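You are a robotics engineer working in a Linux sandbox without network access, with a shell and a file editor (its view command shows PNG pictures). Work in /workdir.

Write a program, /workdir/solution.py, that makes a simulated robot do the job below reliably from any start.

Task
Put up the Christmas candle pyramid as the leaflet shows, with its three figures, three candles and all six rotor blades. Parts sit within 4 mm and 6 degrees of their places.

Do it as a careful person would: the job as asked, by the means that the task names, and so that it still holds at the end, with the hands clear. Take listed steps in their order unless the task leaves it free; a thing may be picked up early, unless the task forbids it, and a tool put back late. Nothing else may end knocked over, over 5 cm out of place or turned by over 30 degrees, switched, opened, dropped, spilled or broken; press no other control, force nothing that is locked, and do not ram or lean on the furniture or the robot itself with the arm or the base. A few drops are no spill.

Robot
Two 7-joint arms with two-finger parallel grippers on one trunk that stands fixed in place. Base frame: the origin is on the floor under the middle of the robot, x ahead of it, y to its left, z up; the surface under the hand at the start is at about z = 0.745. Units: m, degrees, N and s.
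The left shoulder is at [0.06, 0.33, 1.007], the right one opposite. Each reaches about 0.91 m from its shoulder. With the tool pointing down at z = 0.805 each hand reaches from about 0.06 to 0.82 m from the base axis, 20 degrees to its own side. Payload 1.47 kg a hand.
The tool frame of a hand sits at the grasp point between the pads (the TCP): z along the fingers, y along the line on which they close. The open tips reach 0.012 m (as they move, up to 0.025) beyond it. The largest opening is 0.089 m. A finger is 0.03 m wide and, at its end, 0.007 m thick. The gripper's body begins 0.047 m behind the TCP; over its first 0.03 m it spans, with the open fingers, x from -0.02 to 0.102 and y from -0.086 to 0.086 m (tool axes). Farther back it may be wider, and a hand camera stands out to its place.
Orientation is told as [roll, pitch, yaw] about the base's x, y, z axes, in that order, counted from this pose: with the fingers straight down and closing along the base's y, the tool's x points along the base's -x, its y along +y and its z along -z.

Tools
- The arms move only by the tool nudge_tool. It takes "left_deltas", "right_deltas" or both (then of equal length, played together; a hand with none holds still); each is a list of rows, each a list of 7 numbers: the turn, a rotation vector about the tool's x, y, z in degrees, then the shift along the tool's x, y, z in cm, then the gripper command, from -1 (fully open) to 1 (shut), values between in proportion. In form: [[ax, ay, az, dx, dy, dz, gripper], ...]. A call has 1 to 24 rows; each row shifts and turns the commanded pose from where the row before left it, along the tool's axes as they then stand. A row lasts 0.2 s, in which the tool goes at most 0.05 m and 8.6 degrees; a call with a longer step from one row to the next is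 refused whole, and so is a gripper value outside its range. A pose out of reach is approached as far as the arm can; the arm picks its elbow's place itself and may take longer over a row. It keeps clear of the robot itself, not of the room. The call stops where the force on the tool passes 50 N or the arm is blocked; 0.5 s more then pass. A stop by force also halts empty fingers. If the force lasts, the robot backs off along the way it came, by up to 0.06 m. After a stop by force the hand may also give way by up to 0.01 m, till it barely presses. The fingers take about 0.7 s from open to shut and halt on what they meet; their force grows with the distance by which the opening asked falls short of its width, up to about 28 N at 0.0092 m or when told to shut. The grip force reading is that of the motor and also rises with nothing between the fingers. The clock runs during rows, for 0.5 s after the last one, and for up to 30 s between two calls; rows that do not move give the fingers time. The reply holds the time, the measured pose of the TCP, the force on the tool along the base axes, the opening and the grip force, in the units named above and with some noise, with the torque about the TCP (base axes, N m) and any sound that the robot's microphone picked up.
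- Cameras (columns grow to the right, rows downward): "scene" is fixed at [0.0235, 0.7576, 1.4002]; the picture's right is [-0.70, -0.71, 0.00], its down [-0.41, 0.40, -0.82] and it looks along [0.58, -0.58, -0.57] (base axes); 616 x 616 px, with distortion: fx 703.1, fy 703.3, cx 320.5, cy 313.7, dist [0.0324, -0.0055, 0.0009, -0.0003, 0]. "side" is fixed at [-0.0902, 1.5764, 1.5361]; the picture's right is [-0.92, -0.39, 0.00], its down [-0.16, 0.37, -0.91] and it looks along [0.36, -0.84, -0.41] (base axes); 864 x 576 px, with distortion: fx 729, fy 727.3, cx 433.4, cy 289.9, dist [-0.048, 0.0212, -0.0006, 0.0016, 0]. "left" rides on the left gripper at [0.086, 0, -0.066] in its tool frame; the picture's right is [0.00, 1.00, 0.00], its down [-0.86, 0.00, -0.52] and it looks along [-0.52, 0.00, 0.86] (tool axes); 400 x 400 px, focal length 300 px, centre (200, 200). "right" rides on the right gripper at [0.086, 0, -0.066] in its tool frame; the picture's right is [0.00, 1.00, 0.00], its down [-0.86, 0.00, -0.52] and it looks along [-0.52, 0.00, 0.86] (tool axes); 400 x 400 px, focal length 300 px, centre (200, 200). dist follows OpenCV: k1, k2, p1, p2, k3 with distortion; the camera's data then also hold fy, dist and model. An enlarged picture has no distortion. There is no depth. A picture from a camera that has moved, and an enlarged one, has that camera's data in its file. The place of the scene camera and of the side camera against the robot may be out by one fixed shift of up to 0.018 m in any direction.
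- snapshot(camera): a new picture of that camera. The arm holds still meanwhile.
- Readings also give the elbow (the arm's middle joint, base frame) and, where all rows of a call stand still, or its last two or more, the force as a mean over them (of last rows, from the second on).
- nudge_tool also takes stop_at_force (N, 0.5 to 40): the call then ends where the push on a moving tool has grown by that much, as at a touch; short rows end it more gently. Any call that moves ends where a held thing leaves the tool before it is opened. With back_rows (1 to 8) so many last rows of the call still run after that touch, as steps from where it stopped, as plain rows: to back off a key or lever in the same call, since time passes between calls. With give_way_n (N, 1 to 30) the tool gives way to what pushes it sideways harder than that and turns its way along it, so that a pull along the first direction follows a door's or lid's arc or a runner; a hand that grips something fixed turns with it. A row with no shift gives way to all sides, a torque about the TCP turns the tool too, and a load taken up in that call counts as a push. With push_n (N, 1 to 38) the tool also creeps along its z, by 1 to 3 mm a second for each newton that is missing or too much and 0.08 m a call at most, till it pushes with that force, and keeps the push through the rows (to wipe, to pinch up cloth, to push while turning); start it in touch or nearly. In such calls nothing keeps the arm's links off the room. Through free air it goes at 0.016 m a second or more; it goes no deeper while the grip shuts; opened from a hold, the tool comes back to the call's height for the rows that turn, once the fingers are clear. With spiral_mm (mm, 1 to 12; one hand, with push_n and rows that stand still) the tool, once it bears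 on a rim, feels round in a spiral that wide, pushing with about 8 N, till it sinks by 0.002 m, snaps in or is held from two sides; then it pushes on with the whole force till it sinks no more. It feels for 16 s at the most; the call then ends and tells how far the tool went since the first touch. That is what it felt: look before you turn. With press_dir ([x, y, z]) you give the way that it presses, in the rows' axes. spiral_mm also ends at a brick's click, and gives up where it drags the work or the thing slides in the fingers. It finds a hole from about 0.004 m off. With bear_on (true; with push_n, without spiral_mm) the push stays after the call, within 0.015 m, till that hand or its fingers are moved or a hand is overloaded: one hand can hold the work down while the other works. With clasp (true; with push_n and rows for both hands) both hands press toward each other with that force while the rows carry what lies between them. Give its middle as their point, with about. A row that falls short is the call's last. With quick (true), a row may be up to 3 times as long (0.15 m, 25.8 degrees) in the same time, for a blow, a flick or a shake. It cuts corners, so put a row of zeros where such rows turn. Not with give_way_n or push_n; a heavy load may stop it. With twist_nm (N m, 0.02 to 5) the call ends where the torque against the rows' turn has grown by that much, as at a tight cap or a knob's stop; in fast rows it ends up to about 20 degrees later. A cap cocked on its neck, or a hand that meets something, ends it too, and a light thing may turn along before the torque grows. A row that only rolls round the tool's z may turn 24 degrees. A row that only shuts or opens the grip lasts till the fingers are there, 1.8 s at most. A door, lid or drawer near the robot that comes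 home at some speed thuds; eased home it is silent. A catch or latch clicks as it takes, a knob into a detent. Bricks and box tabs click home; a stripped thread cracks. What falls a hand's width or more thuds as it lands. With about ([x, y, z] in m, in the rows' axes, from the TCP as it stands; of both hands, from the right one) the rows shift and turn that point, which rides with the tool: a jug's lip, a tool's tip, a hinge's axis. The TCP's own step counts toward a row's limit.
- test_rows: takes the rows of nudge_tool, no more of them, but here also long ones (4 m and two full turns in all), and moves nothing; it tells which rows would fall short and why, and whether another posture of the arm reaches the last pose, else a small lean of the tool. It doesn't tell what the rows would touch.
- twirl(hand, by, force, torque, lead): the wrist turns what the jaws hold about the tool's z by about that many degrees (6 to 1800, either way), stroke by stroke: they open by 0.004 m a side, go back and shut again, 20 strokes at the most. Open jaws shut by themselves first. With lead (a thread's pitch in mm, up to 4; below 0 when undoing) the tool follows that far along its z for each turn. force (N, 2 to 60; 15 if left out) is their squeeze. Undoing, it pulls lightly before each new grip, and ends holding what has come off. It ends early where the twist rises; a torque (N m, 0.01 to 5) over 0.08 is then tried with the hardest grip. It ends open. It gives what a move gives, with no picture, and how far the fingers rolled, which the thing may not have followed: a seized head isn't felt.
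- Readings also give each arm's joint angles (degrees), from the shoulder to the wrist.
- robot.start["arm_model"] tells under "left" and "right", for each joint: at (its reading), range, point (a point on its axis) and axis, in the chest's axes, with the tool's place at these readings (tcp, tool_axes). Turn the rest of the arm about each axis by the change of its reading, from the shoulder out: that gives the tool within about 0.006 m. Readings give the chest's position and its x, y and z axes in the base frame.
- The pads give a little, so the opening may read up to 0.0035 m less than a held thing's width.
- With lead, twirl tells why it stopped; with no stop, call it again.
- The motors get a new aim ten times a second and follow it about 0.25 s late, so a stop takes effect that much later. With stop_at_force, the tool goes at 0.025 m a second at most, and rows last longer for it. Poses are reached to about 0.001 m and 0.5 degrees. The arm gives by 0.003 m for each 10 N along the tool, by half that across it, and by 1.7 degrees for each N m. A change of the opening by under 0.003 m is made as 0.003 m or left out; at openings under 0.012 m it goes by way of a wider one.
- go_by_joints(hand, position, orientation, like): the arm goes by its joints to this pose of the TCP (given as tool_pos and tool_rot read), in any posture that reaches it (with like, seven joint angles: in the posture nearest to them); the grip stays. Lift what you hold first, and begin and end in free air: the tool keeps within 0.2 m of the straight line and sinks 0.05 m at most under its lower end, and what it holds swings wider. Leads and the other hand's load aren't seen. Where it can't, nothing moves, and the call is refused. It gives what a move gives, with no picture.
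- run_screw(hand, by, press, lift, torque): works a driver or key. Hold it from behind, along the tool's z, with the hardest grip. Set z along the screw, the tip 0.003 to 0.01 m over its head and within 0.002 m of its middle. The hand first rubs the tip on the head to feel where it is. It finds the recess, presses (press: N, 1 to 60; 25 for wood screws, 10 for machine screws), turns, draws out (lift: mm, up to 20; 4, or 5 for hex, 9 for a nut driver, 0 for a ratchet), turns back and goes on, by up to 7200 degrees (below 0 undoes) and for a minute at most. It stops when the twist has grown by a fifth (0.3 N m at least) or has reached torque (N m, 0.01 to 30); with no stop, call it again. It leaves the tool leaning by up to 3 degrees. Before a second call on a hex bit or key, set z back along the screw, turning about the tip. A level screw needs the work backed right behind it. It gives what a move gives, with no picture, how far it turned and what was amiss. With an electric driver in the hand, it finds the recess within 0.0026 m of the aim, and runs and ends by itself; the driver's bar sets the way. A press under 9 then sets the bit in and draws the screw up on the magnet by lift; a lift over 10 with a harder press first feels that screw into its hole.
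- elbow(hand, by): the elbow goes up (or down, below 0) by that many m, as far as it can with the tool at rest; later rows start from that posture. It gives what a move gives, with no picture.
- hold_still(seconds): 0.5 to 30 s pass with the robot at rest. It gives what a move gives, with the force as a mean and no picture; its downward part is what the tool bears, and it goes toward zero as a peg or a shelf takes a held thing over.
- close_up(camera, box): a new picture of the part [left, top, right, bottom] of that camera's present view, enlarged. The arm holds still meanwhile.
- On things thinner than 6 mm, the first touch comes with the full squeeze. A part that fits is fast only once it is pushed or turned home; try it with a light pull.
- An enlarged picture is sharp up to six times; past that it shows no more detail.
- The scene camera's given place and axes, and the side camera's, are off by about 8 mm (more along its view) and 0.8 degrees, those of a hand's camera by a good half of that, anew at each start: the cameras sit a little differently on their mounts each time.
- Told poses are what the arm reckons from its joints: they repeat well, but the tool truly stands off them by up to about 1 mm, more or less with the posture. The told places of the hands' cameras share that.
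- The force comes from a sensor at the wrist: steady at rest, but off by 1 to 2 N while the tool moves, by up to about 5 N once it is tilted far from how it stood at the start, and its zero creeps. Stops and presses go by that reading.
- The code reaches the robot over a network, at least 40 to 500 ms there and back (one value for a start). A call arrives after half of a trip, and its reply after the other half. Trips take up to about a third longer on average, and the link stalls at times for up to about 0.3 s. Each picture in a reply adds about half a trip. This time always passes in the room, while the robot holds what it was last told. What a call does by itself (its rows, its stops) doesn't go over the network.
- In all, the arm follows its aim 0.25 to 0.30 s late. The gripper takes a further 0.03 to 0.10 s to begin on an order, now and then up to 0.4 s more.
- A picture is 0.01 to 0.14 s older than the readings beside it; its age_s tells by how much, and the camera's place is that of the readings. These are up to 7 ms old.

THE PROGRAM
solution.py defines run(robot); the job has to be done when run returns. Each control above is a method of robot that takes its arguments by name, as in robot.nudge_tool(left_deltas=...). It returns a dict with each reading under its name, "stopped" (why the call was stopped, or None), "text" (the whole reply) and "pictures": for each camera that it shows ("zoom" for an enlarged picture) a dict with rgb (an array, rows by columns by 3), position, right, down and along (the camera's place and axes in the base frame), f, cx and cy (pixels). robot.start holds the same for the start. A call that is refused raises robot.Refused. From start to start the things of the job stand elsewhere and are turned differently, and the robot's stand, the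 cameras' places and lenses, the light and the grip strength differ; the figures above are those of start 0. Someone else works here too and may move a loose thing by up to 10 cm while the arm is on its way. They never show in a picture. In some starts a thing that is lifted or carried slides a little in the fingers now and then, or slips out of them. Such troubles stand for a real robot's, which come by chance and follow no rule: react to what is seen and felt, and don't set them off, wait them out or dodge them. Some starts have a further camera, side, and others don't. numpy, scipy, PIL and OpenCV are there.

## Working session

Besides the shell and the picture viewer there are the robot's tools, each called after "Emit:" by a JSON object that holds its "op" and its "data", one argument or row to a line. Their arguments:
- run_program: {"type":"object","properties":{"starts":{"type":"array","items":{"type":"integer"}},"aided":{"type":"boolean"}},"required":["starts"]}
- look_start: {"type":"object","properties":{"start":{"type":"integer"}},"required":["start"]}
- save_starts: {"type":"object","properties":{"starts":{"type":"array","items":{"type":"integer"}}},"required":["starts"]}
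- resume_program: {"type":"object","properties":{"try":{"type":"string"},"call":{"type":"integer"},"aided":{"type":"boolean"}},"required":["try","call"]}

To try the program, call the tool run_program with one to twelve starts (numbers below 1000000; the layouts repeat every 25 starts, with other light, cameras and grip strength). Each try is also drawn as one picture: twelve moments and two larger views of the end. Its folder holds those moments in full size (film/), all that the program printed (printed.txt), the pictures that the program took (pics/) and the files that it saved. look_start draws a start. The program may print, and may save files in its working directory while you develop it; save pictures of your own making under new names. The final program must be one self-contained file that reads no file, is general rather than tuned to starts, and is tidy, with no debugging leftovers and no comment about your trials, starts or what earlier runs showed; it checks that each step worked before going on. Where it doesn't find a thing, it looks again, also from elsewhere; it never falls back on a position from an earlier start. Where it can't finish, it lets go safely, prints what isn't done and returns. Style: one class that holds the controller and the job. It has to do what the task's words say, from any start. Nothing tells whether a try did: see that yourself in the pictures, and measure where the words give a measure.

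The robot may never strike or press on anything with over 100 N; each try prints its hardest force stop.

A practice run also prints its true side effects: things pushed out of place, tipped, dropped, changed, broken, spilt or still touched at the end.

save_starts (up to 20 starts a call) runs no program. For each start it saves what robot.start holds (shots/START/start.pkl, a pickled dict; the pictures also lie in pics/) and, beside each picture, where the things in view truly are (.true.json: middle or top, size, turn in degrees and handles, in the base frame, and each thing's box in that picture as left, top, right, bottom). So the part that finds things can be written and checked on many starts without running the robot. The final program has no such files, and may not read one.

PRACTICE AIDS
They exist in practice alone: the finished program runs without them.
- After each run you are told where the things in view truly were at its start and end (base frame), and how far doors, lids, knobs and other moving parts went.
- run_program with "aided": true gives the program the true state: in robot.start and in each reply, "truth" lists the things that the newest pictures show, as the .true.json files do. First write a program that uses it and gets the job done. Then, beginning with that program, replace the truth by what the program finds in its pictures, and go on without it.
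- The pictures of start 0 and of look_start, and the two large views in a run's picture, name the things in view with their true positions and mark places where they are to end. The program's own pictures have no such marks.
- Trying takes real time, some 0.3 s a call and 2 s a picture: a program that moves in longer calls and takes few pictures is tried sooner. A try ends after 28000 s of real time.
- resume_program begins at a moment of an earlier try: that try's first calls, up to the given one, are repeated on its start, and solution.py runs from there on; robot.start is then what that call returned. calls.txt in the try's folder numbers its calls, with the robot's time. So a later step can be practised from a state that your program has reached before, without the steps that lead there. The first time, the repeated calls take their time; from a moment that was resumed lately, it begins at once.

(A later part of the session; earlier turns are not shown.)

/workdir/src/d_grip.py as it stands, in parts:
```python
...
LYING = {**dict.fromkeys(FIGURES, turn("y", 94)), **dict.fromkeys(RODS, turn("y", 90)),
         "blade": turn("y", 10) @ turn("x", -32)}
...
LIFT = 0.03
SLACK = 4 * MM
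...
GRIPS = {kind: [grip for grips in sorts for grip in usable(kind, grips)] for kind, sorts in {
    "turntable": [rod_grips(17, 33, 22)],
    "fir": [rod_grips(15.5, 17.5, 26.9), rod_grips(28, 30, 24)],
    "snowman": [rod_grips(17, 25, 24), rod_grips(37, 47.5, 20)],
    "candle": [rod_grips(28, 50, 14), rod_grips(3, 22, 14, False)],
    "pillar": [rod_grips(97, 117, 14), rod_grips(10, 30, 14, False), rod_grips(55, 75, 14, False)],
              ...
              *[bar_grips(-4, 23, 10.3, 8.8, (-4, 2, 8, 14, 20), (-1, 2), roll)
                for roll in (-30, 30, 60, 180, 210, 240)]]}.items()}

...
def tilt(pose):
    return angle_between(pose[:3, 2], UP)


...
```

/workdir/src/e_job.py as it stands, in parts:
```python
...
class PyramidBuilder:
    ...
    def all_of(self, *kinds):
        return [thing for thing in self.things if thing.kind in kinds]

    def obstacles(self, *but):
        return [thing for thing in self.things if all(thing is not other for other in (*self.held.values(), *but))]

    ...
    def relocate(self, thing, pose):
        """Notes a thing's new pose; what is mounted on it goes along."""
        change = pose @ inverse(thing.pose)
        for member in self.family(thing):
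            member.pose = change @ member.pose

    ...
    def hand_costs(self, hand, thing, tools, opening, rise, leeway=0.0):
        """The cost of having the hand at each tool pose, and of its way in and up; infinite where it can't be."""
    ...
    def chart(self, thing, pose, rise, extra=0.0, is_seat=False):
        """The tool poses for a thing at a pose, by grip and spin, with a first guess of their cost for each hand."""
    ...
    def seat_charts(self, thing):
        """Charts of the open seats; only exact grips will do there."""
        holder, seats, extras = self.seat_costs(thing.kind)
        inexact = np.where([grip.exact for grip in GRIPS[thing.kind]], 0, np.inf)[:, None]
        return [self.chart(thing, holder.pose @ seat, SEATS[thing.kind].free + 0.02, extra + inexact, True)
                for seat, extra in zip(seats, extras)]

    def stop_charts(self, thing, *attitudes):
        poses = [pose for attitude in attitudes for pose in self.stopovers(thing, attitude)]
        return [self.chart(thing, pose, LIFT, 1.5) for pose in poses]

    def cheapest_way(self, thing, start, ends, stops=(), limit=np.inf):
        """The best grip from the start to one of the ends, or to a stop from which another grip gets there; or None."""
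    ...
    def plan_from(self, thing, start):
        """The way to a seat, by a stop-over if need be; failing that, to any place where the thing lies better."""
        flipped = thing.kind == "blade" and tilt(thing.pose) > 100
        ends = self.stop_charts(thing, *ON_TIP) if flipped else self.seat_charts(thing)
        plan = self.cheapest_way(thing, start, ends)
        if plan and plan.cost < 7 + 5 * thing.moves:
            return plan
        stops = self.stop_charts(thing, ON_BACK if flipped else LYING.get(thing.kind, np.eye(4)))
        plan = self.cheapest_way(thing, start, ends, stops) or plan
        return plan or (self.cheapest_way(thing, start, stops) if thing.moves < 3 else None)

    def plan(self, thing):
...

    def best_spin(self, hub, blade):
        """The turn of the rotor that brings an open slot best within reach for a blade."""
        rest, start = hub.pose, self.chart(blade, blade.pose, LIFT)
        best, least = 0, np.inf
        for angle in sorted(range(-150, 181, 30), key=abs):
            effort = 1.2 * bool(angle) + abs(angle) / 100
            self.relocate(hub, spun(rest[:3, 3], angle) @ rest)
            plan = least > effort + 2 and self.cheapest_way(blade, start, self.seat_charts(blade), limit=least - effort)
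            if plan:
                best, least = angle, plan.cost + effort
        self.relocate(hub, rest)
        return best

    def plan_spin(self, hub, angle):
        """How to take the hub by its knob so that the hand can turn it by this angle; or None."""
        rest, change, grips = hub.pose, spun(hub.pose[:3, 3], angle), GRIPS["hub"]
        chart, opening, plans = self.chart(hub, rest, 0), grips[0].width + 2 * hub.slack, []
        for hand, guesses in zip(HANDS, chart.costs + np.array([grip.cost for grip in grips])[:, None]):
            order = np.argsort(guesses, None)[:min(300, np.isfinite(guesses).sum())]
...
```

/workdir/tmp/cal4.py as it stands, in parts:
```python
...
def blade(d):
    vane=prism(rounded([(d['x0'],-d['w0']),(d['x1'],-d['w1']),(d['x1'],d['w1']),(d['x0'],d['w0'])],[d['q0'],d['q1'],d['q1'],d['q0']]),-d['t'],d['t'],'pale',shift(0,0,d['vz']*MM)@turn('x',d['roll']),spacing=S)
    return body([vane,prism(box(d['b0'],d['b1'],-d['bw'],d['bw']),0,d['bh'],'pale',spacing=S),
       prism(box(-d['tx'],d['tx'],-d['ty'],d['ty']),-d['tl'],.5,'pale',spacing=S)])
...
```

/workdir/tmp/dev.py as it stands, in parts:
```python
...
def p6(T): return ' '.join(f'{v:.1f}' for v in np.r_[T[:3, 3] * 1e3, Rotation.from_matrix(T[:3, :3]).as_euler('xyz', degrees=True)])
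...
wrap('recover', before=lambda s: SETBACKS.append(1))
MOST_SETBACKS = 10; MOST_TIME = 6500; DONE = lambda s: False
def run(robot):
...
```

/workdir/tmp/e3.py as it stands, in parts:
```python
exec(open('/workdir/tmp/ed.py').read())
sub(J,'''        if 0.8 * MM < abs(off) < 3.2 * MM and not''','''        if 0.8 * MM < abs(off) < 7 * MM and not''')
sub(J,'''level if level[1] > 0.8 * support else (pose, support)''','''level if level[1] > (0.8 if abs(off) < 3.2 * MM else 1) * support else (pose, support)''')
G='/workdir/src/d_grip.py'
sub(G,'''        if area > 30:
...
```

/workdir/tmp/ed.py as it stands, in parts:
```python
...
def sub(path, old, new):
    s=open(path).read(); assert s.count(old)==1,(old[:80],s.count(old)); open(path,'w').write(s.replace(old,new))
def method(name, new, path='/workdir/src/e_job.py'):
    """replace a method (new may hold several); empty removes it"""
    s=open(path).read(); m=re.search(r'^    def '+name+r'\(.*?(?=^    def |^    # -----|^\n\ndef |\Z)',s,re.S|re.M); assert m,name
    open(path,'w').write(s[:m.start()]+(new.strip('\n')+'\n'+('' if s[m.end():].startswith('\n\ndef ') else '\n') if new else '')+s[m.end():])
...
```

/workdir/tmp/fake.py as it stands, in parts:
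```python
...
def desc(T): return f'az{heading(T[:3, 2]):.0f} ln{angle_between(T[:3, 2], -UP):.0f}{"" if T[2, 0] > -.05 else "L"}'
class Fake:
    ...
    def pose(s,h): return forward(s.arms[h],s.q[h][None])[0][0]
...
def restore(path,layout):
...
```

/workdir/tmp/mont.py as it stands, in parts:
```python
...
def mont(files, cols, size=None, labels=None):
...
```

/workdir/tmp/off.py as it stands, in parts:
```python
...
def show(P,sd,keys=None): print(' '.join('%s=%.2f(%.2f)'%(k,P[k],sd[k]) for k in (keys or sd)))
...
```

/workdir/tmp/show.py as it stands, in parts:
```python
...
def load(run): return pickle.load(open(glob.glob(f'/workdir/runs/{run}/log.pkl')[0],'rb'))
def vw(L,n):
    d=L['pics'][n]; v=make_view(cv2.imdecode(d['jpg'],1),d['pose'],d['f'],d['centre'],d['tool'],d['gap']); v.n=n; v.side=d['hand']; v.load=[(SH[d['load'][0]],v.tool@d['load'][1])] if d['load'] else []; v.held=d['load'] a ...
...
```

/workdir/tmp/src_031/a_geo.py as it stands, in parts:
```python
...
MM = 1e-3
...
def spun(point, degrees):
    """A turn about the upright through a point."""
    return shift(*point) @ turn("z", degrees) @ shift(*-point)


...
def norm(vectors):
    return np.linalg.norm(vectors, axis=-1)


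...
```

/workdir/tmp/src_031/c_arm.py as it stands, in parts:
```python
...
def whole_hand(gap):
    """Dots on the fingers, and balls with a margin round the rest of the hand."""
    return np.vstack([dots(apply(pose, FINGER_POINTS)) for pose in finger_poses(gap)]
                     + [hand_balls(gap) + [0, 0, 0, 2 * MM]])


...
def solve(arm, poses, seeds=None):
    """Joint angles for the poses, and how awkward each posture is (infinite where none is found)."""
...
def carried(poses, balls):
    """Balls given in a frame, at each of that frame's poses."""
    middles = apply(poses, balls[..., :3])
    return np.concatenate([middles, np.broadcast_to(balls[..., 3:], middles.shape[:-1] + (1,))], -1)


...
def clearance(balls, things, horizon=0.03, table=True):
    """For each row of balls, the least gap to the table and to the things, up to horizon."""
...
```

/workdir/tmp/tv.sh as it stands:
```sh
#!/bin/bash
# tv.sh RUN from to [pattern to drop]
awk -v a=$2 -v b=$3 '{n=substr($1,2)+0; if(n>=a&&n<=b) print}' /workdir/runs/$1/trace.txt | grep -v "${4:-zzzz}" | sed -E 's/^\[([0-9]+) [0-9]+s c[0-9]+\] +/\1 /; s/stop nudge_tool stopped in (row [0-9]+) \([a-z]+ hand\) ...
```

Emit:
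{"op": "run_program", "data": {
  "starts": [89,65,67,68],
  "aided": true
}}

```text
start 89: the program ran to its end; ended at 1791 s after 1127 calls; force stops 0; side effects: none; picture: runs/031_start89/film.png
truly, at the start (base frame, m): pyramid plinth middle [0.556, 0.062, 0.76], turned -6.0 degrees; turntable middle [0.621, 0.254, 0.768], turned -89.0 degrees; wooden snowman middle [0.496, -0.163, 0.781], turned -90.0 degrees; wooden fir middle [0.43, -0.228, 0.756], turned 90.0 degrees; wooden fir middle [0.496, -0.328, 0.782], turned -90.0 degrees; slim red candle middle [0.456, -0.108, 0.772], turned -126.0 degrees; turned pillar middle [0.711, 0.417, 0.815], turned -89.0 degrees; slim red candle middle [0.673, -0.183, 0.778], turned 75.0 degrees; turned pillar middle [0.712, 0.358, 0.815], turned -89.0 degrees; slim red candle middle [0.602, -0.363, 0.772], turned 143.0 degrees; turned pillar middle [0.713, 0.298, 0.815], turned -89.0 degrees; pyramid shaft middle [0.714, 0.238, 0.812], turned -89.0 degrees; three-armed yoke middle [0.566, 0.373, 0.755], turned -89.0 degrees; rotor hub middle [0.525, 0.245, 0.774], turned -89.0 degrees; rotor blade middle [0.742, -0.161, 0.76], turned 113.0 degrees; rotor blade middle [0.698, -0.285, 0.767], turned -90.0 degrees
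truly, at the end (base frame, m): pyramid plinth middle [0.555, 0.061, 0.76], turned -6.0 degrees; turntable middle [0.556, 0.061, 0.78], turned -6.0 degrees; wooden snowman middle [0.53, 0.08, 0.795], turned -96.0 degrees; wooden fir middle [0.585, 0.074, 0.796], turned 52.0 degrees; wooden fir middle [0.553, 0.03, 0.796], turned -137.0 degrees; slim red candle middle [0.626, 0.093, 0.79], turned -34.0 degrees; turned pillar middle [0.562, 0.127, 0.813], turned -96.0 degrees; slim red candle middle [0.494, 0.107, 0.79], turned -17.0 degrees; turned pillar middle [0.609, 0.023, 0.813], turned -96.0 degrees; slim red candle middle [0.547, -0.015, 0.79], turned 147.0 degrees; turned pillar middle [0.495, 0.034, 0.814], turned -81.0 degrees; pyramid shaft middle [0.556, 0.061, 0.838], turned -95.0 degrees; three-armed yoke middle [0.57, 0.052, 0.87], turned -126.0 degrees; rotor hub middle [0.555, 0.061, 0.912], turned -109.0 degrees; rotor blade middle [0.618, 0.073, 0.903], turned 11.0 degrees; rotor blade middle [0.534, 0.001, 0.903], turned -109.0 degrees
Setback: the fir lies otherwise than it seemed.
Setback: the shaft did not go in.
Setback: the blade did not go in.
Setback: the blade did not go in.
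Setback: the blade did not go in.
Setback: the blade is not where it was.
The pyramid is up.

start 65: the program ran to its end; ended at 1241 s after 792 calls; force stops 0; side effects: none; picture: runs/031_start65/film.png
truly, at the start (base frame, m): pyramid plinth middle [0.596, -0.083, 0.76], turned 0.0 degrees; turntable middle [0.629, 0.142, 0.768], turned -89.0 degrees; wooden snowman middle [0.496, -0.263, 0.781], turned -90.0 degrees; wooden fir middle [0.496, -0.346, 0.782], turned -90.0 degrees; wooden fir middle [0.489, -0.465, 0.775], turned -169.0 degrees; slim red candle middle [0.496, -0.222, 0.778], turned -90.0 degrees; turned pillar middle [0.718, 0.306, 0.815], turned -89.0 degrees; slim red candle middle [0.496, -0.305, 0.778], turned -90.0 degrees; turned pillar middle [0.719, 0.246, 0.815], turned -89.0 degrees; slim red candle middle [0.496, -0.387, 0.778], turned -90.0 degrees; turned pillar middle [0.72, 0.186, 0.815], turned -89.0 degrees; pyramid shaft middle [0.722, 0.126, 0.812], turned -89.0 degrees; three-armed yoke middle [0.573, 0.261, 0.755], turned -89.0 degrees; rotor hub middle [0.534, 0.132, 0.774], turned -89.0 degrees; rotor blade middle [0.747, -0.248, 0.755], turned -176.0 degrees; rotor blade middle [0.709, -0.434, 0.758], turned 108.0 degrees
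truly, at the end (base frame, m): pyramid plinth middle [0.596, -0.083, 0.76], turned 0.0 degrees; turntable middle [0.597, -0.083, 0.78], turned -88.0 degrees; wooden snowman middle [0.612, -0.055, 0.795], turned -117.0 degrees; wooden fir middle [0.613, -0.11, 0.796], turned -71.0 degrees; wooden fir middle [0.564, -0.084, 0.796], turned 118.0 degrees; slim red candle middle [0.596, -0.161, 0.79], turned -75.0 degrees; turned pillar middle [0.539, -0.117, 0.814], turned -104.0 degrees; slim red candle middle [0.53, -0.045, 0.79], turned -59.0 degrees; turned pillar middle [0.596, -0.017, 0.814], turned -90.0 degrees; slim red candle middle [0.663, -0.045, 0.79], turned -135.0 degrees; turned pillar middle [0.653, -0.116, 0.814], turned -105.0 degrees; pyramid shaft middle [0.597, -0.083, 0.838], turned -87.0 degrees; three-armed yoke middle [0.611, -0.092, 0.87], turned -120.0 degrees; rotor hub middle [0.597, -0.083, 0.912], turned -42.0 degrees; rotor blade middle [0.536, -0.103, 0.903], turned -162.0 degrees; rotor blade middle [0.61, -0.021, 0.904], turned 78.0 degrees
The pyramid is up.

start 67: the program ran to its end; ended at 1821 s after 1066 calls; force stops 0; side effects: none; picture: runs/031_start67/film.png
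truly, at the start (base frame, m): pyramid plinth middle [0.603, 0.069, 0.76], turned 176.0 degrees; turntable middle [0.673, 0.251, 0.768], turned -88.0 degrees; wooden snowman middle [0.533, -0.102, 0.781], turned 62.0 degrees; wooden fir middle [0.546, -0.246, 0.782], turned -90.0 degrees; wooden fir middle [0.546, -0.328, 0.782], turned -90.0 degrees; slim red candle middle [0.575, -0.11, 0.778], turned -144.0 degrees; turned pillar middle [0.758, 0.417, 0.815], turned -88.0 degrees; slim red candle middle [0.546, -0.205, 0.778], turned -90.0 degrees; turned pillar middle [0.761, 0.357, 0.815], turned -88.0 degrees; slim red candle middle [0.755, -0.364, 0.772], turned 175.0 degrees; turned pillar middle [0.763, 0.297, 0.815], turned -88.0 degrees; pyramid shaft middle [0.766, 0.237, 0.812], turned -88.0 degrees; three-armed yoke middle [0.614, 0.369, 0.755], turned -88.0 degrees; rotor hub middle [0.563, 0.233, 0.774], turned -61.0 degrees; rotor blade middle [0.796, -0.148, 0.755], turned -107.0 degrees; rotor blade middle [0.765, -0.31, 0.758], turned -173.0 degrees
truly, at the end (base frame, m): pyramid plinth middle [0.604, 0.068, 0.76], turned 176.0 degrees; turntable middle [0.604, 0.068, 0.78], turned -100.0 degrees; wooden snowman middle [0.573, 0.074, 0.795], turned -101.0 degrees; wooden fir middle [0.624, 0.093, 0.796], turned -145.0 degrees; wooden fir middle [0.615, 0.038, 0.796], turned -56.0 degrees; slim red candle middle [0.609, 0.145, 0.79], turned -40.0 degrees; turned pillar middle [0.599, 0.002, 0.814], turned -94.0 degrees; slim red candle middle [0.535, 0.034, 0.79], turned -101.0 degrees; turned pillar middle [0.663, 0.097, 0.814], turned -94.0 degrees; slim red candle middle [0.667, 0.026, 0.79], turned -165.0 degrees; turned pillar middle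 [0.548, 0.105, 0.814], turned -93.0 degrees; pyramid shaft middle [0.603, 0.067, 0.839], turned -85.0 degrees; three-armed yoke middle [0.618, 0.075, 0.87], turned -64.0 degrees; rotor hub middle [0.601, 0.064, 0.913], turned -84.0 degrees; rotor blade middle [0.758, -0.014, 0.752], turned -45.0 degrees; rotor blade middle [0.55, 0.027, 0.898], turned -144.0 degrees
Setback: the candle did not go in.
Setback: the right arm found no free way.
Setback: the fingers met something on their way to the blade.
Setback: the fingers met something on their way to the blade.
Setback: no grip suited the blade as it lay.
Setback: no grip suited the blade as it lay.
Setback: no grip suited the blade as it lay.
Setback: no grip suited the blade as it lay.
Setback: no grip suited the blade as it lay.
Setback: no grip suited the blade as it lay.
Not done: 1 x blade
dev stop

start 68: the program ran to its end; ended at 1227 s after 775 calls; force stops 0; side effects: none; picture: runs/031_start68/film.png
truly, at the start (base frame, m): pyramid plinth middle [0.672, 0.113, 0.76], turned -178.0 degrees; turntable middle [0.667, 0.29, 0.768], turned -88.0 degrees; wooden snowman middle [0.505, -0.082, 0.774], turned 180.0 degrees; wooden fir middle [0.563, -0.231, 0.782], turned -91.0 degrees; wooden fir middle [0.563, -0.313, 0.782], turned -91.0 degrees; slim red candle middle [0.505, -0.119, 0.772], turned -71.0 degrees; turned pillar middle [0.752, 0.455, 0.815], turned -88.0 degrees; slim red candle middle [0.624, -0.038, 0.772], turned 61.0 degrees; turned pillar middle [0.755, 0.395, 0.815], turned -88.0 degrees; slim red candle middle [0.506, -0.278, 0.772], turned -135.0 degrees; turned pillar middle [0.757, 0.335, 0.815], turned -88.0 degrees; pyramid shaft middle [0.759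, 0.275, 0.812], turned -88.0 degrees; three-armed yoke middle [0.609, 0.408, 0.755], turned -88.0 degrees; rotor hub middle [0.571, 0.278, 0.774], turned -88.0 degrees; rotor blade middle [0.839, -0.2, 0.752], turned 82.0 degrees; rotor blade middle [0.765, -0.272, 0.767], turned -91.0 degrees
truly, at the end (base frame, m): pyramid plinth middle [0.672, 0.113, 0.76], turned -178.0 degrees; turntable middle [0.673, 0.113, 0.78], turned -93.0 degrees; wooden snowman middle [0.641, 0.114, 0.795], turned -81.0 degrees; wooden fir middle [0.69, 0.139, 0.796], turned -3.0 degrees; wooden fir middle [0.687, 0.084, 0.796], turned -123.0 degrees; slim red candle middle [0.67, 0.19, 0.79], turned -69.0 degrees; turned pillar middle [0.675, 0.046, 0.814], turned -103.0 degrees; slim red candle middle [0.607, 0.071, 0.79], turned 76.0 degrees; turned pillar middle [0.614, 0.144, 0.814], turned -113.0 degrees; slim red candle middle [0.741, 0.077, 0.79], turned -112.0 degrees; turned pillar middle [0.728, 0.148, 0.814], turned -88.0 degrees; pyramid shaft middle [0.673, 0.113, 0.838], turned -92.0 degrees; three-armed yoke middle [0.687, 0.122, 0.87], turned -58.0 degrees; rotor hub middle [0.672, 0.113, 0.912], turned -121.0 degrees; rotor blade middle [0.639, 0.058, 0.903], turned -121.0 degrees; rotor blade middle [0.608, 0.114, 0.903], turned 179.0 degrees
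The pyramid is up.
```

```bash
cd /workdir; sed -i 's/crowded = first < 0 and azimuth == 0 and pitch < 20  # a blade held so brings the fingers to the hub.s knob/crowded = first < 0 and azimuth and pitch < 20  # a blade held so brings the fingers up to the hub'"'"'s knob/' src/d_grip.py; grep -n crowded src/d_grip.py; grep "TAKE blade\|SETBACK\|SHOVE\|PUTDOWN\|SPIN\|LOSE\|ENTER.*blade'\|LOOK\|VERIFIED blade\|SOUND" runs/031_start67/trace.txt | cut -c1-190
```

```text
63:            crowded = first < 0 and azimuth and pitch < 20  # a blade held so brings the fingers up to the hub's knob
65:                                cost=60 / area + ((pitch - 30) / 60) ** 2 + bool(roll) + 0.8 * crowded))
[87 187s c46]   ENTER [('blade', 0.25, 681, -240, 766, 4)] 
[87 188s c47]   ENTER [('blade', 0.25, 616, -118, 766, 3)] 
[87 188s c47]   ENTER [('blade', 0.24, 682, -118, 766, 4)] 
[87 264s c84]   ENTER [('blade', 0.34, 810, -303, 763, 33)] 
[87 265s c85]   ENTER [('blade', 0.32, 608, -319, 763, 36)] 
[87 286s c101]   ENTER [('blade', 0.21, 807, -104, 752, 63)] 
[302 665s c140] SETBACK in place : the candle did not go in
[620 1232s c200] TAKE blade 807.2 -104.3 751.6 -63.0 -2.3 -107.6 right cost 6.7 w13 s4 az76 lean43 STOP 753.0 27.9 758.4 -32.0 10.0 -90.0
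[630 1248s c201] SETBACK in move : the right arm found no free way
[630 1254s c206] TAKE blade 809.8 -303.2 762.6 -31.9 8.2 -172.9 right cost 2.4 w9 s4 az61 lean39 
[659 1314s c215]   VERIFIED blade True
[659 1319s c219] TAKE blade 607.6 -319.4 763.0 -33.9 11.9 -73.1 right cost 2.8 w9 s4 az-136 lean35 
[696 1400s c232]   VERIFIED blade True
[696 1405s c236] TAKE blade 681.2 -239.8 766.5 -3.0 2.7 -89.8 right cost 3.5 w9 s4 az93 lean48 
[726 1470s c246]   VERIFIED blade True
[726 1472s c247] TAKE blade 615.9 -118.1 766.2 -1.6 2.3 -90.0 right cost 3.5 w9 s4 az92 lean47 
[761 1552s c260]   VERIFIED blade True
[761 1555s c263] TAKE blade 681.6 -118.1 766.2 -2.8 2.6 -89.9 left cost 4.9 w9 s4 az-94 lean33 
[778 1597s c269] SETBACK in take : the fingers met something on their way to the blade
[779 1602s c273] TAKE blade 684.2 -116.4 765.4 0.0 1.9 -90.1 left cost 4.9 w9 s4 az-90 lean33 
[788 1618s c273] SETBACK in take : the fingers met something on their way to the blade
[789 1623s c277] TAKE blade 684.0 -116.7 764.0 -1.0 1.3 -89.9 left cost 6.3 w9 s4 az-91 lean34 
[821 1708s c295]   VERIFIED blade True
[821 1709s c296] LOOK AGAIN blade
[834 1739s c302] SHOVE blade 807.3 -103.5 751.2 -66.1 -3.0 -106.4 ('right', np.float64(0.4), '800.9 -89.9 775.9 180.0 -47.8 28.8', 'az29 lean48', array([ -8., -44.,   0.]))
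[840 1756s c302] LOSE blade
[840 1756s c302] SETBACK in fetch : no grip suited the blade as it lay
[851 1778s c310]   ENTER [('blade', 0.26, 805, -146, 749, 78)] 
[851 1779s c311] LOOK AGAIN blade
[865 1810s c317] SHOVE blade 804.5 -146.1 750.0 -77.6 -6.5 -106.2 ('right', np.float64(1.1), '776.3 -170.0 786.9 180.0 -46.4 66.8', 'az67 lean46', array([ 42., -15.,   0.]))
[876 1831s c317] LOSE blade
[876 1831s c317] SETBACK in fetch : no grip suited the blade as it lay
[886 1849s c324]   ENTER [('blade', 0.27, 809, -148, 750, 72)] 
[886 1850s c325] LOOK AGAIN blade
[900 1875s c330] SHOVE blade 808.5 -148.0 750.5 -73.3 -4.6 -108.0 ('right', np.float64(0.9), '772.3 -189.3 794.1 180.0 -20.3 41.2', 'az41 lean20', array([45.,  0.,  0.]))
[908 1889s c330] LOSE blade
[908 1889s c330] SETBACK in fetch : no grip suited the blade as it lay
[918 1906s c338]   ENTER [('blade', 0.25, 808, -148, 752, 61)] 
[918 1909s c340] LOOK AGAIN blade
[932 1942s c347] SHOVE blade 808.1 -147.6 751.8 -63.6 -1.9 -106.0 ('right', np.float64(0.1), '809.8 -254.6 776.8 180.0 -32.6 66.2', 'az66 lean33', array([-6., 34.,  0.]))
[942 1965s c347] LOSE blade
[942 1965s c347] SETBACK in fetch : no grip suited the blade as it lay
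[952 1986s c355]   ENTER [('blade', 0.29, 845, -148, 751, 61)] 
[952 1988s c357] LOOK AGAIN blade
[966 2020s c364] SHOVE blade 844.6 -147.6 751.6 -62.2 -1.5 -129.4 ('right', np.float64(-1.6), '790.3 -170.5 788.6 180.0 -38.0 -32.3', 'az-32 lean38', array([ 23., -39.,   0.]))
[972 2037s c364] LOSE blade
[972 2037s c364] SETBACK in fetch : no grip suited the blade as it lay
[984 2060s c372]   ENTER [('blade', 0.31, 844, -147, 752, 50)] 
[984 2062s c374] TAKE blade 844.1 -146.7 752.2 -49.9 3.0 -120.8 right cost 5.4 w13 s4 az40 lean30 STOP 722.8 14.4 758.4 -32.0 10.0 -45.0
[1000 2093s c376] PUTDOWN blade
[1008 2112s c378] TAKE blade 722.7 14.5 756.7 -32.0 9.9 -45.1 right cost 5.7 w13 s4 az97 lean44 STOP 722.8 14.4 758.4 -32.0 10.0 -45.0
[1020 2131s c380] PUTDOWN blade
[1025 2143s c381] TAKE blade 722.8 14.7 756.6 -31.8 9.9 -45.1 right cost 5.7 w13 s4 az97 lean44 STOP 722.8 14.4 758.4 -32.0 10.0 -45.0
[1037 2161s c383] PUTDOWN blade
[1042 2174s c386] LOOK AGAIN blade
[1052 2198s c395] SHOVE blade 720.2 12.9 755.5 -33.4 7.9 -44.5 ('right', np.float64(-1.7), '746.7 -39.5 780.7 180.0 -23.7 32.7', 'az33 lean24', array([34., 29.,  0.]))
[1063 2224s c397] LOSE blade
[1063 2224s c397] SETBACK in fetch : no grip suited the blade as it lay
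```

View /workdir/runs/031_start67/film.png

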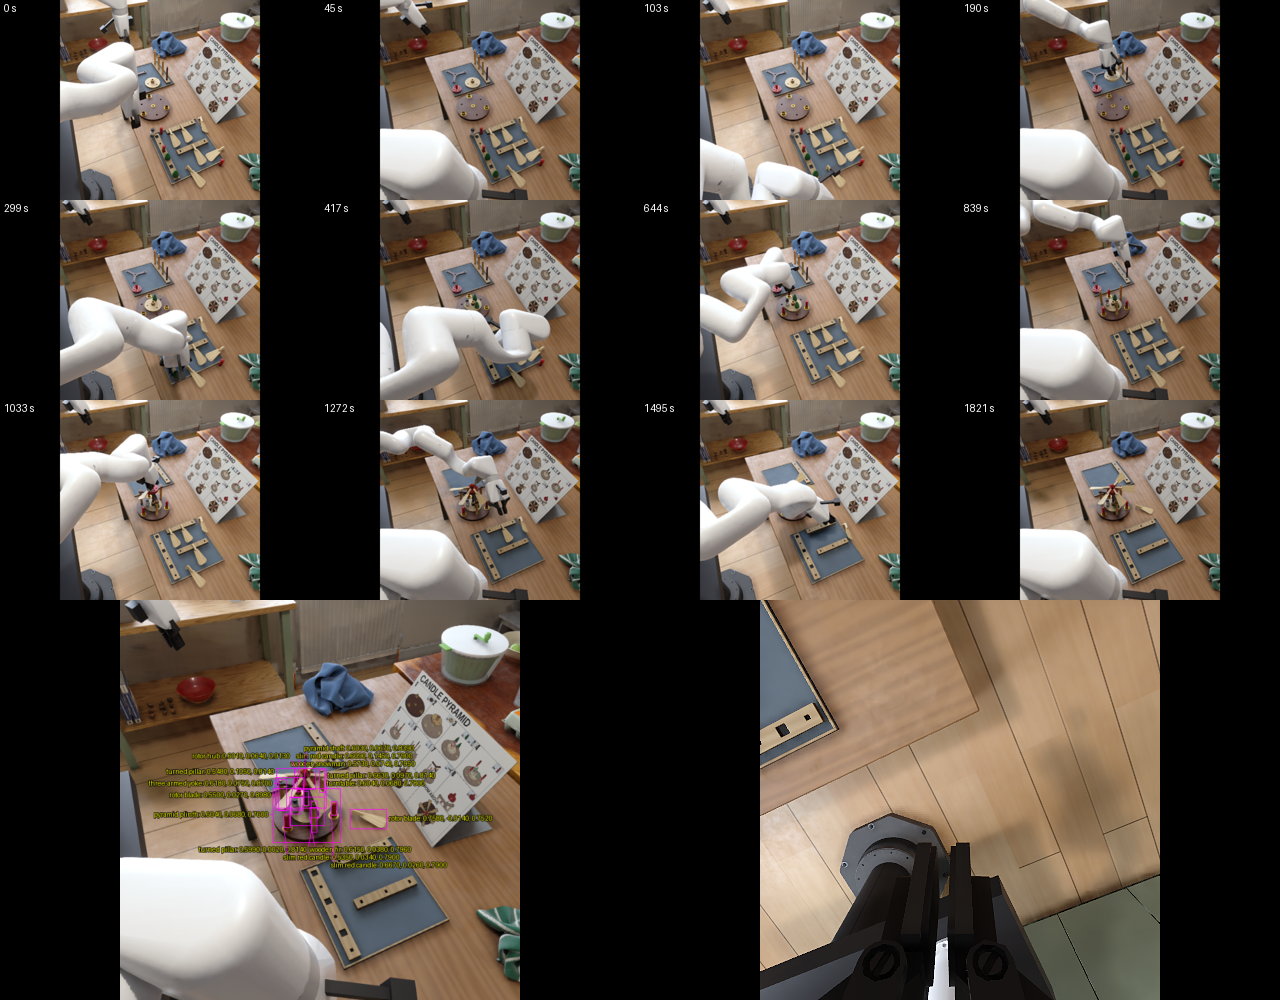

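```bash
cd /workdir; W=175 tmp/tv.sh 031_start67 620 631 | head; ls runs/031_start67/ck* | sed 's/.*ck//; s/.pkl//' | sort -n | tr '\n' ' '; OMP_NUM_THREADS=1 python3 - <<'EOF'
exec(open('/workdir/tmp/show.py').read().split("if __name__")[0])
L=load('031_start67')
ns=[i for i,p in enumerate(L['pics']) if 620<p['call']<632 or 821<p['call']<836 or 851<p['call']<866]
print(ns)
cv2.imwrite('tmp/a.png',mont([vw(L,n).rgb[...,::-1] for n in ns[:6]],3))
EOF
```

```text
620 fit#219 hub p [123] sup 0.77 by [ 0.5 -0.5 0. ] [0.5 0.1 0. ] -> 606.0 67.8 889.2 0.1 -0.1 95.5
620 VERIFIED hub True
620 TAKE blade 807.2 -104.3 751.6 -63.0 -2.3 -107.6 right cost 6.7 w13 s4 az76 lean43 STOP 753.0 27.9 758.4 -32.0 10.0 -90.0
628 fit#220 blade p [124] sup 0.83 by [ 1.6 0.6 -0.1] [0.5 2.1 0.3] -> 808.5 -103.7 751.5 -65.2 -2.4 -107.2
630 fit#221 blade p [124, 125] sup 0.85 by [-0.1 -0.6 0.9] [-0. 2.3 0.2] -> 808.1 -104.2 752.0 -67.4 -3.2 -106.9
630 fit#222 blade p [124, 125] sup 0.84 by [-0. 0. 0.1] [-0.1 0.2 -0. ] -> 808.1 -104.2 752.0 -67.6 -3.3 -106.9
630 fit#223 blade p [124, 125] sup 0.70 by [-0. 0. 0.2] [0.3 0.4 0. ] -> 817.3 -106.7 756.3 112.2 -2.9 -106.8
630 SETBACK in move : the right arm found no free way
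630 TAKE blade 809.8 -303.2 762.6 -31.9 8.2 -172.9 right cost 2.4 w9 s4 az61 lean39 
30 87 101 123 137 164 181 198 216 243 260 302 340 353 369 384 410 426 450 464 482 496 518 532 549 564 580 596 620 630 642 659 674 696 711 726 741 761 779 789 801 821 840 851 876 886 908 918 942 952 972 984 1000 1008 1020 1025 1037 1042 1063 [124, 125, 165, 166, 170, 171]
```

View /workdir/tmp/a.png

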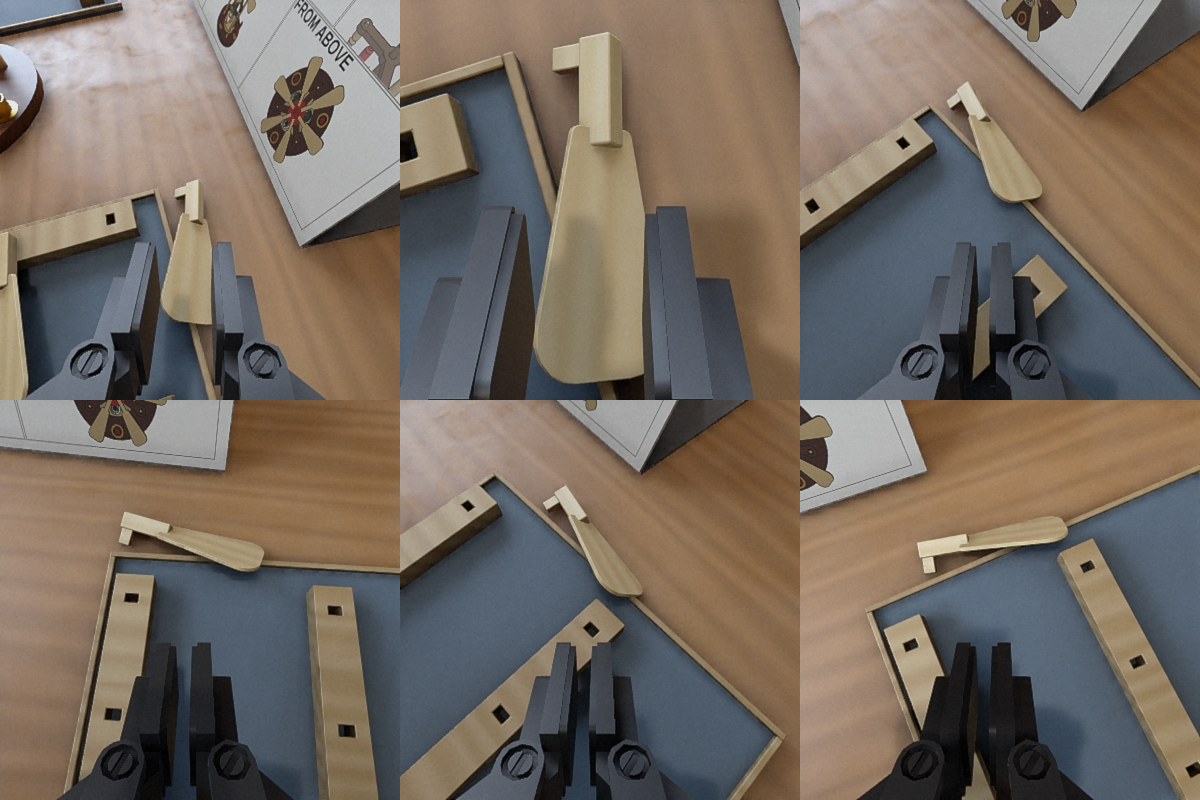

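```bash
cd /workdir; cat > tmp/t6.py <<'EOF'
exec(open('/workdir/tmp/fake.py').read())
r,b=restore('runs/031_start67/ck821.pkl',67)
t=[x for x in b.all_of('blade') if not x.parent][0]; print(p6(t.pose))
G=GRIPS['blade']
def roll(g): return round(np.degrees(np.arctan2(g.pose[2,1],g.pose[1,1])))
from collections import Counter
print(Counter((roll(g),round(g.width*1e3)) for g in G))
for t.slack in (4*MM,2*MM):
    ch=b.chart(t,t.pose,LIFT); print('finite',np.isfinite(ch.costs).sum((1,2)))
    for i,g in enumerate(G):
        T=ch.tools[i,0]
        if T[2,2]>-0.2: continue
        op=g.width+2*t.slack; balls=carried(T,whole_hand(op))
        gap=clearance(balls,b.obstacles(t))*1e3; q,s=solve(b.arms['right'],T)
        if gap>-1 and t.slack>3*MM: print(i,roll(g),desc(T),'z',round(T[2,3]*1e3),'gap',round(gap,1),'strain',s.round(1),ch.costs[1,i].round(1),b.hand_costs('right',t,T[None],op,LIFT).round(1))
EOF
OMP_NUM_THREADS=1 python3 tmp/t6.py | head -70; sed -n 1,94p src/c_arm.py
```

```text
[ 808.07 -104.18  751.98  -67.37   -3.16 -106.88]
Counter({(0, 9): 124, (180, 9): 111, (150, 13): 63, (-30, 13): 62, (30, 13): 53, (-150, 13): 46, (60, 13): 22, (-120, 13): 20})
finite [0 0]
382 -120 az90 ln23L z 780 gap 5.2 strain [inf] [inf] [inf]
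383 -120 az90 ln23L z 778 gap 2.6 strain [inf] [inf] [inf]
384 -120 az90 ln23L z 781 gap 5.5 strain [inf] [inf] [inf]
385 -120 az90 ln23L z 781 gap 5.0 strain [inf] [inf] [inf]
386 -120 az104 ln14L z 779 gap 5.0 strain [inf] [inf] [inf]
387 -120 az104 ln14L z 777 gap 2.4 strain [inf] [inf] [inf]
388 -120 az104 ln14L z 780 gap 5.0 strain [inf] [inf] [inf]
389 -120 az-121 ln29 z 780 gap 5.0 strain [inf] [inf] [inf]
390 -120 az-117 ln39 z 780 gap 4.9 strain [inf] [inf] [inf]
391 -120 az-117 ln39 z 780 gap 5.2 strain [inf] [inf] [inf]
392 -120 az-117 ln39 z 778 gap 2.6 strain [inf] [inf] [inf]
393 -120 az-117 ln39 z 781 gap 5.6 strain [inf] [inf] [inf]
394 -120 az-114 ln49 z 779 gap 1.9 strain [inf] [inf] [inf]
395 -120 az-114 ln49 z 777 gap 2.2 strain [inf] [inf] [inf]
396 -120 az-114 ln49 z 780 gap 3.3 strain [inf] [inf] [inf]
397 -120 az-114 ln49 z 780 gap 4.6 strain [inf] [inf] [inf]
401 -120 az-112 ln58 z 778 gap -0.2 strain [inf] [inf] [inf]
402 60 az-121 ln29L z 780 gap 5.0 strain [inf] [inf] [inf]
403 60 az149 ln8 z 777 gap 4.9 strain [inf] [inf] [inf]
404 60 az104 ln14 z 779 gap 5.0 strain [inf] [inf] [inf]
405 60 az104 ln14 z 777 gap 2.4 strain [inf] [inf] [inf]
406 60 az104 ln14 z 780 gap 5.0 strain [inf] [inf] [inf]
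407 60 az90 ln23 z 780 gap 5.2 strain [inf] [inf] [inf]
408 60 az90 ln23 z 778 gap 2.6 strain [inf] [inf] [inf]
409 60 az90 ln23 z 781 gap 5.5 strain [inf] [inf] [inf]
410 60 az90 ln23 z 781 gap 5.0 strain [inf] [inf] [inf]
411 60 az84 ln33 z 780 gap 5.2 strain [inf] [inf] [inf]
412 60 az84 ln33 z 781 gap 5.5 strain [inf] [inf] [inf]
413 60 az84 ln33 z 778 gap 2.8 strain [inf] [inf] [inf]
414 60 az84 ln33 z 781 gap 5.8 strain [inf] [inf] [inf]
415 60 az81 ln42 z 780 gap 5.2 strain [inf] [inf] [inf]
416 60 az81 ln42 z 777 gap 2.5 strain [inf] [inf] [inf]
417 60 az81 ln42 z 780 gap 5.5 strain [inf] [inf] [inf]
418 60 az81 ln42 z 778 gap 2.9 strain [inf] [inf] [inf]
419 60 az81 ln42 z 781 gap 5.8 strain [inf] [inf] [inf]
420 60 az78 ln52 z 778 gap 4.8 strain [inf] [inf] [inf]
421 60 az78 ln52 z 779 gap 5.2 strain [inf] [inf] [inf]
422 60 az78 ln52 z 776 gap 2.5 strain [inf] [inf] [inf]
423 60 az78 ln52 z 779 gap 5.5 strain [inf] [inf] [inf]
finite [0 0]


# ---------------------------------------------------------------- arms and hands

TOOL_DOWN = np.diag([-1.0, 1.0, -1.0, 1.0])
WIDEST = 88.8 * MM
NARROW = 6 * MM
CAMERA = shift(0.086, 0, -0.066) @ turn("y", -31.1) @ turn("z", 90)
FINGER = body([prism(rounded(box(-14.66, 14.66, -38.3, -1), [2.83] * 4), 0.09, 2.5, "black"),
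               prism(rounded(box(-16.08, 16.08, -39.73, 0), [0, 0, 3.68, 3.68]), 2, 7, "black"),
               prism(rounded(box(-8, 8, -50, -6.52), [0, 0, 7.9, 7.9]), 6, 14, "black")])
FINGER_POINTS = thinned(np.vstack([FINGER.edges[:, 0], thinned(FINGER.skin, 6 * MM)]), 3 * MM)
# Balls (x, y, z, radius in mm, tool axes) round the gripper's body, its rear box and its camera.
HAND_BALLS = MM * np.array(
    [(x, y, -54, 9) for x in (-14, 23) for y in range(-40, 41, 16)]
    + [(4, y, -72, 27) for y in (-25, 0, 25)] + [(2, y, -100, 35) for y in (-17, 17)]
    + [(0, y, -130, 38) for y in (-10, 10)] + [(0, 0, -165, 45), (0, 0, -205, 48), (0, 0, -250, 50)]
    + [(-43, y, z, 17) for y in (-7, 7) for z in (-91, -108)]
    + [(92, 0, -81, 22), (70, 0, -100, 10), (52, 0, -112, 12)])


def tip_depth(gap):
    """How far the fingertips reach beyond the TCP at this opening."""
    return np.sqrt(0.055 ** 2 - (gap / 2 - 0.009) ** 2) - 0.0299


def finger_poses(gap):
    return [turn("z", side) @ shift(0, -gap / 2, tip_depth(gap)) @ turn("x", 90) for side in (0, 180)]


def hand_balls(gap):
    """Balls round the hand without its fingers."""
    root = np.array([0, gap / 2 + 0.011, tip_depth(gap) - 0.045, 0.011])
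    knuckle = np.array([0, 0.049 + 0.43 * gap * (1.15 - 2.2 * gap), -0.044 - 3.0 * gap ** 2, 0.009])
    links = np.linspace(root, knuckle, 4)
    return np.vstack([HAND_BALLS, links, links * [1, -1, 1, 1]])


def hand_bodies(tool, gap):
    """The fingers and the rest of a hand, as (shape, pose) bodies that hide things."""
    balls = hand_balls(gap)
    rest = Record(distance=lambda p: np.min(norm(p[:, None] - balls[:, :3]) - balls[:, 3], 1),
                  middle=-0.15 * UP, radius=0.16)
    return [(FINGER, tool @ pose) for pose in finger_poses(gap)] + [(rest, tool)]


def whole_hand(gap):
    """Dots on the fingers, and balls with a margin round the rest of the hand."""
    return np.vstack([dots(apply(pose, FINGER_POINTS)) for pose in finger_poses(gap)]
                     + [hand_balls(gap) + [0, 0, 0, 2 * MM]])


def hand_sketch(gap):
    """A few dots on the fingertips and a few balls on the body: the parts that mostly are in the way."""
    corners = MM * np.array([(x, y, z) for x, y in ((-15, -1.1), (0, 0), (15, -1.1)) for z in (0.1, 7)])
    balls = hand_balls(gap) + [0, 0, 0, 2 * MM]
    return np.vstack([dots(apply(pose, corners)) for pose in finger_poses(gap)]
                     + [balls[balls[:, 3] > 16 * MM], balls[-8::4], balls[-5::4]])


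def leaning(azimuth, pitch):
    """The tool pointing down and, by pitch, toward azimuth, which is also the camera's side."""
    return turn("z", azimuth) @ turn("y", -pitch) @ turn("x", 180)


def arm_chain(start, hand):
    model = start["arm_model"][hand]
    chest, tool = shift(*start["chest position"]), shift(*model["tcp"])
    chest[:3, :3], tool[:3, :3] = np.transpose(start["chest axes"]), np.transpose(model["tool_axes"])
    limits = np.radians(model["range"]) + np.radians([6, -6])
    limits[1, 0], limits[3] = np.radians(-60), np.radians([38, 165])
    return Record(rest=np.radians(model["at"]), low=limits[:, 0], high=limits[:, 1], tool=chest @ tool,
                  points=apply(chest, np.array(model["point"])), axes=unit(np.array(model["axis"])) @ chest[:3, :3].T)


def forward(arm, joints):
    """Tool poses, and the joints' places and axes, for rows of joint angles."""
    frame = np.tile(np.eye(4), (len(joints), 1, 1))
    places, axes = [], []
    for point, axis, angles in zip(arm.points, arm.axes, (joints - arm.rest).T[..., None, None]):
        places.append(frame[:, :3, :3] @ point + frame[:, :3, 3])
        axes.append(frame[:, :3, :3] @ axis)
        cross = np.cross(np.eye(3), axis)
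        rotation = np.eye(3) + np.sin(angles) * cross + (1 - np.cos(angles)) * cross @ cross
        frame[:, :3, :3] = frame[:, :3, :3] @ rotation
        frame[:, :3, 3] = places[-1] - frame[:, :3, :3] @ point
    return frame @ arm.tool, np.stack(places, 1), np.stack(axes, 1)


def first_guess(arm, poses):
    """Elbow-up joint angles that point the arm at the poses and turn the hand their way."""
    joints = np.tile(np.radians([0, 15, 0, 105, 0, 50, 0]), (len(poses), 1))
    wrists = poses[:, :3, 3] - 0.25 * poses[:, :3, 2]
    joints[:, 0] = np.radians(heading(wrists - arm.points[0])) * arm.axes[0, 2]
```

```bash
cd /workdir; cat > tmp/e4.py <<'EOF'
exec(open('/workdir/tmp/ed.py').read())
G='/workdir/src/d_grip.py'
sub(G,'(-30, 30, 60, 180, 210, 240)','(-30, 30, 45, 60, 180, 210, 225, 240)')
sub(G,'''first < 0 and azimuth and pitch < 20  # a blade held so brings the fingers up to the hub's knob''','''first < 0 < azimuth and pitch < 20  # a blade held so brings the fingers up to the hub's knob''')
sub(J,'''        return plan or (self.cheapest_way(thing, start, stops) if thing.moves < 3 else None)
''','''        stops = [stop for stop in stops if thing.moves < 3 and norm((stop.pose - thing.pose)[:3, 3]) > 0.02]
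        stops.sort(key=lambda stop: -np.isfinite(stop.costs).sum())
        for handiest in (stops[:4], stops[:12], stops):
            plan = plan or self.cheapest_way(thing, start, handiest)
        return plan
''')
method('best_spin','''
    def best_spin(self, hub, blade):
        """The turn of the rotor that brings an open slot best within reach for a blade, by a stop-over if need be."""
        rest, start = hub.pose, self.chart(blade, blade.pose, LIFT)
        best, least = 0, np.inf
        for attitudes in ((), (LYING["blade"],)):
            stops = self.stop_charts(blade, *attitudes)
            for angle in sorted(range(-150, 181, 30), key=abs):
                effort = (100 if stops else 1.2) * bool(angle) + abs(angle) / (1 if stops else 100)
                if least > effort + 2:
                    self.relocate(hub, spun(rest[:3, 3], angle) @ rest)
                    plan = self.cheapest_way(blade, start, self.seat_charts(blade), stops, least - effort)
                    best, least = (angle, plan.cost + effort) if plan else (best, least)
            self.relocate(hub, rest)
            if np.isfinite(least) or tilt(blade.pose) > 100 or not np.isfinite(start.costs).any():
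                break
        return best
''')
EOF
python3 tmp/e4.py; awk 'length>120' src/*.py; sed -i 's/MOST_SETBACKS = 10/MOST_SETBACKS = 16/' tmp/dev.py
cat > tmp/t7.py <<'EOF'
exec(open('/workdir/tmp/fake.py').read())
print(len(GRIPS['blade']))
for ck in (630,821,851,886,918,952,984,1008):
    r,b=restore(f'runs/031_start67/ck{ck}.pkl',67)
    t=max([x for x in b.all_of('blade') if not x.parent],key=lambda x:x.pose[0,3]+x.pose[1,3]); hub=b.all_of('hub')[0]; t.slack=SLACK
    t0=time.time(); a=b.best_spin(hub,t); t1=time.time()
    b.relocate(hub,spun(hub.pose[:3,3],a)@hub.pose)
    p=b.plan(t)
    print(ck,p6(t.pose).round(),'spin',a,f'{t1-t0:.0f}s {time.time()-t1:.0f}s',p and (p.hand,round(p.cost,1),round(p.width*1e3),desc(t.pose@p.grip),None if p.stop is None else p6(p.stop).round()))
EOF
OMP_NUM_THREADS=1 python3 tmp/t7.py
```

```text
575
630 [ 808. -104.  752.  -67.   -3. -107.] spin 0 4s 0s None
821 [ 808. -104.  752.  -67.   -3. -107.] spin 0 1s 0s None
851 [ 805. -146.  749.  -78.   -7. -107.] spin 0 1s 0s None
886 [ 809. -148.  750.  -72.   -5. -108.] spin 0 1s 0s None
918 [ 808. -148.  752.  -61.   -1. -106.] spin 0 2s 2s None
952 [ 845. -148.  751.  -61.   -1. -130.] spin 0 2s 1s ('right', np.float64(8.0), 14, 'az61 ln56', array([754.,  29., 758., -32.,  10., -90.]))
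984 [ 844. -147.  752.  -50.    3. -121.] spin 0 2s 1s ('right', np.float64(5.4), 14, 'az64 ln48', array([754.,  29., 758., -32.,  10., -90.]))
1008 [723.  14. 757. -32.  10. -45.] spin 0 2s 2s None
```

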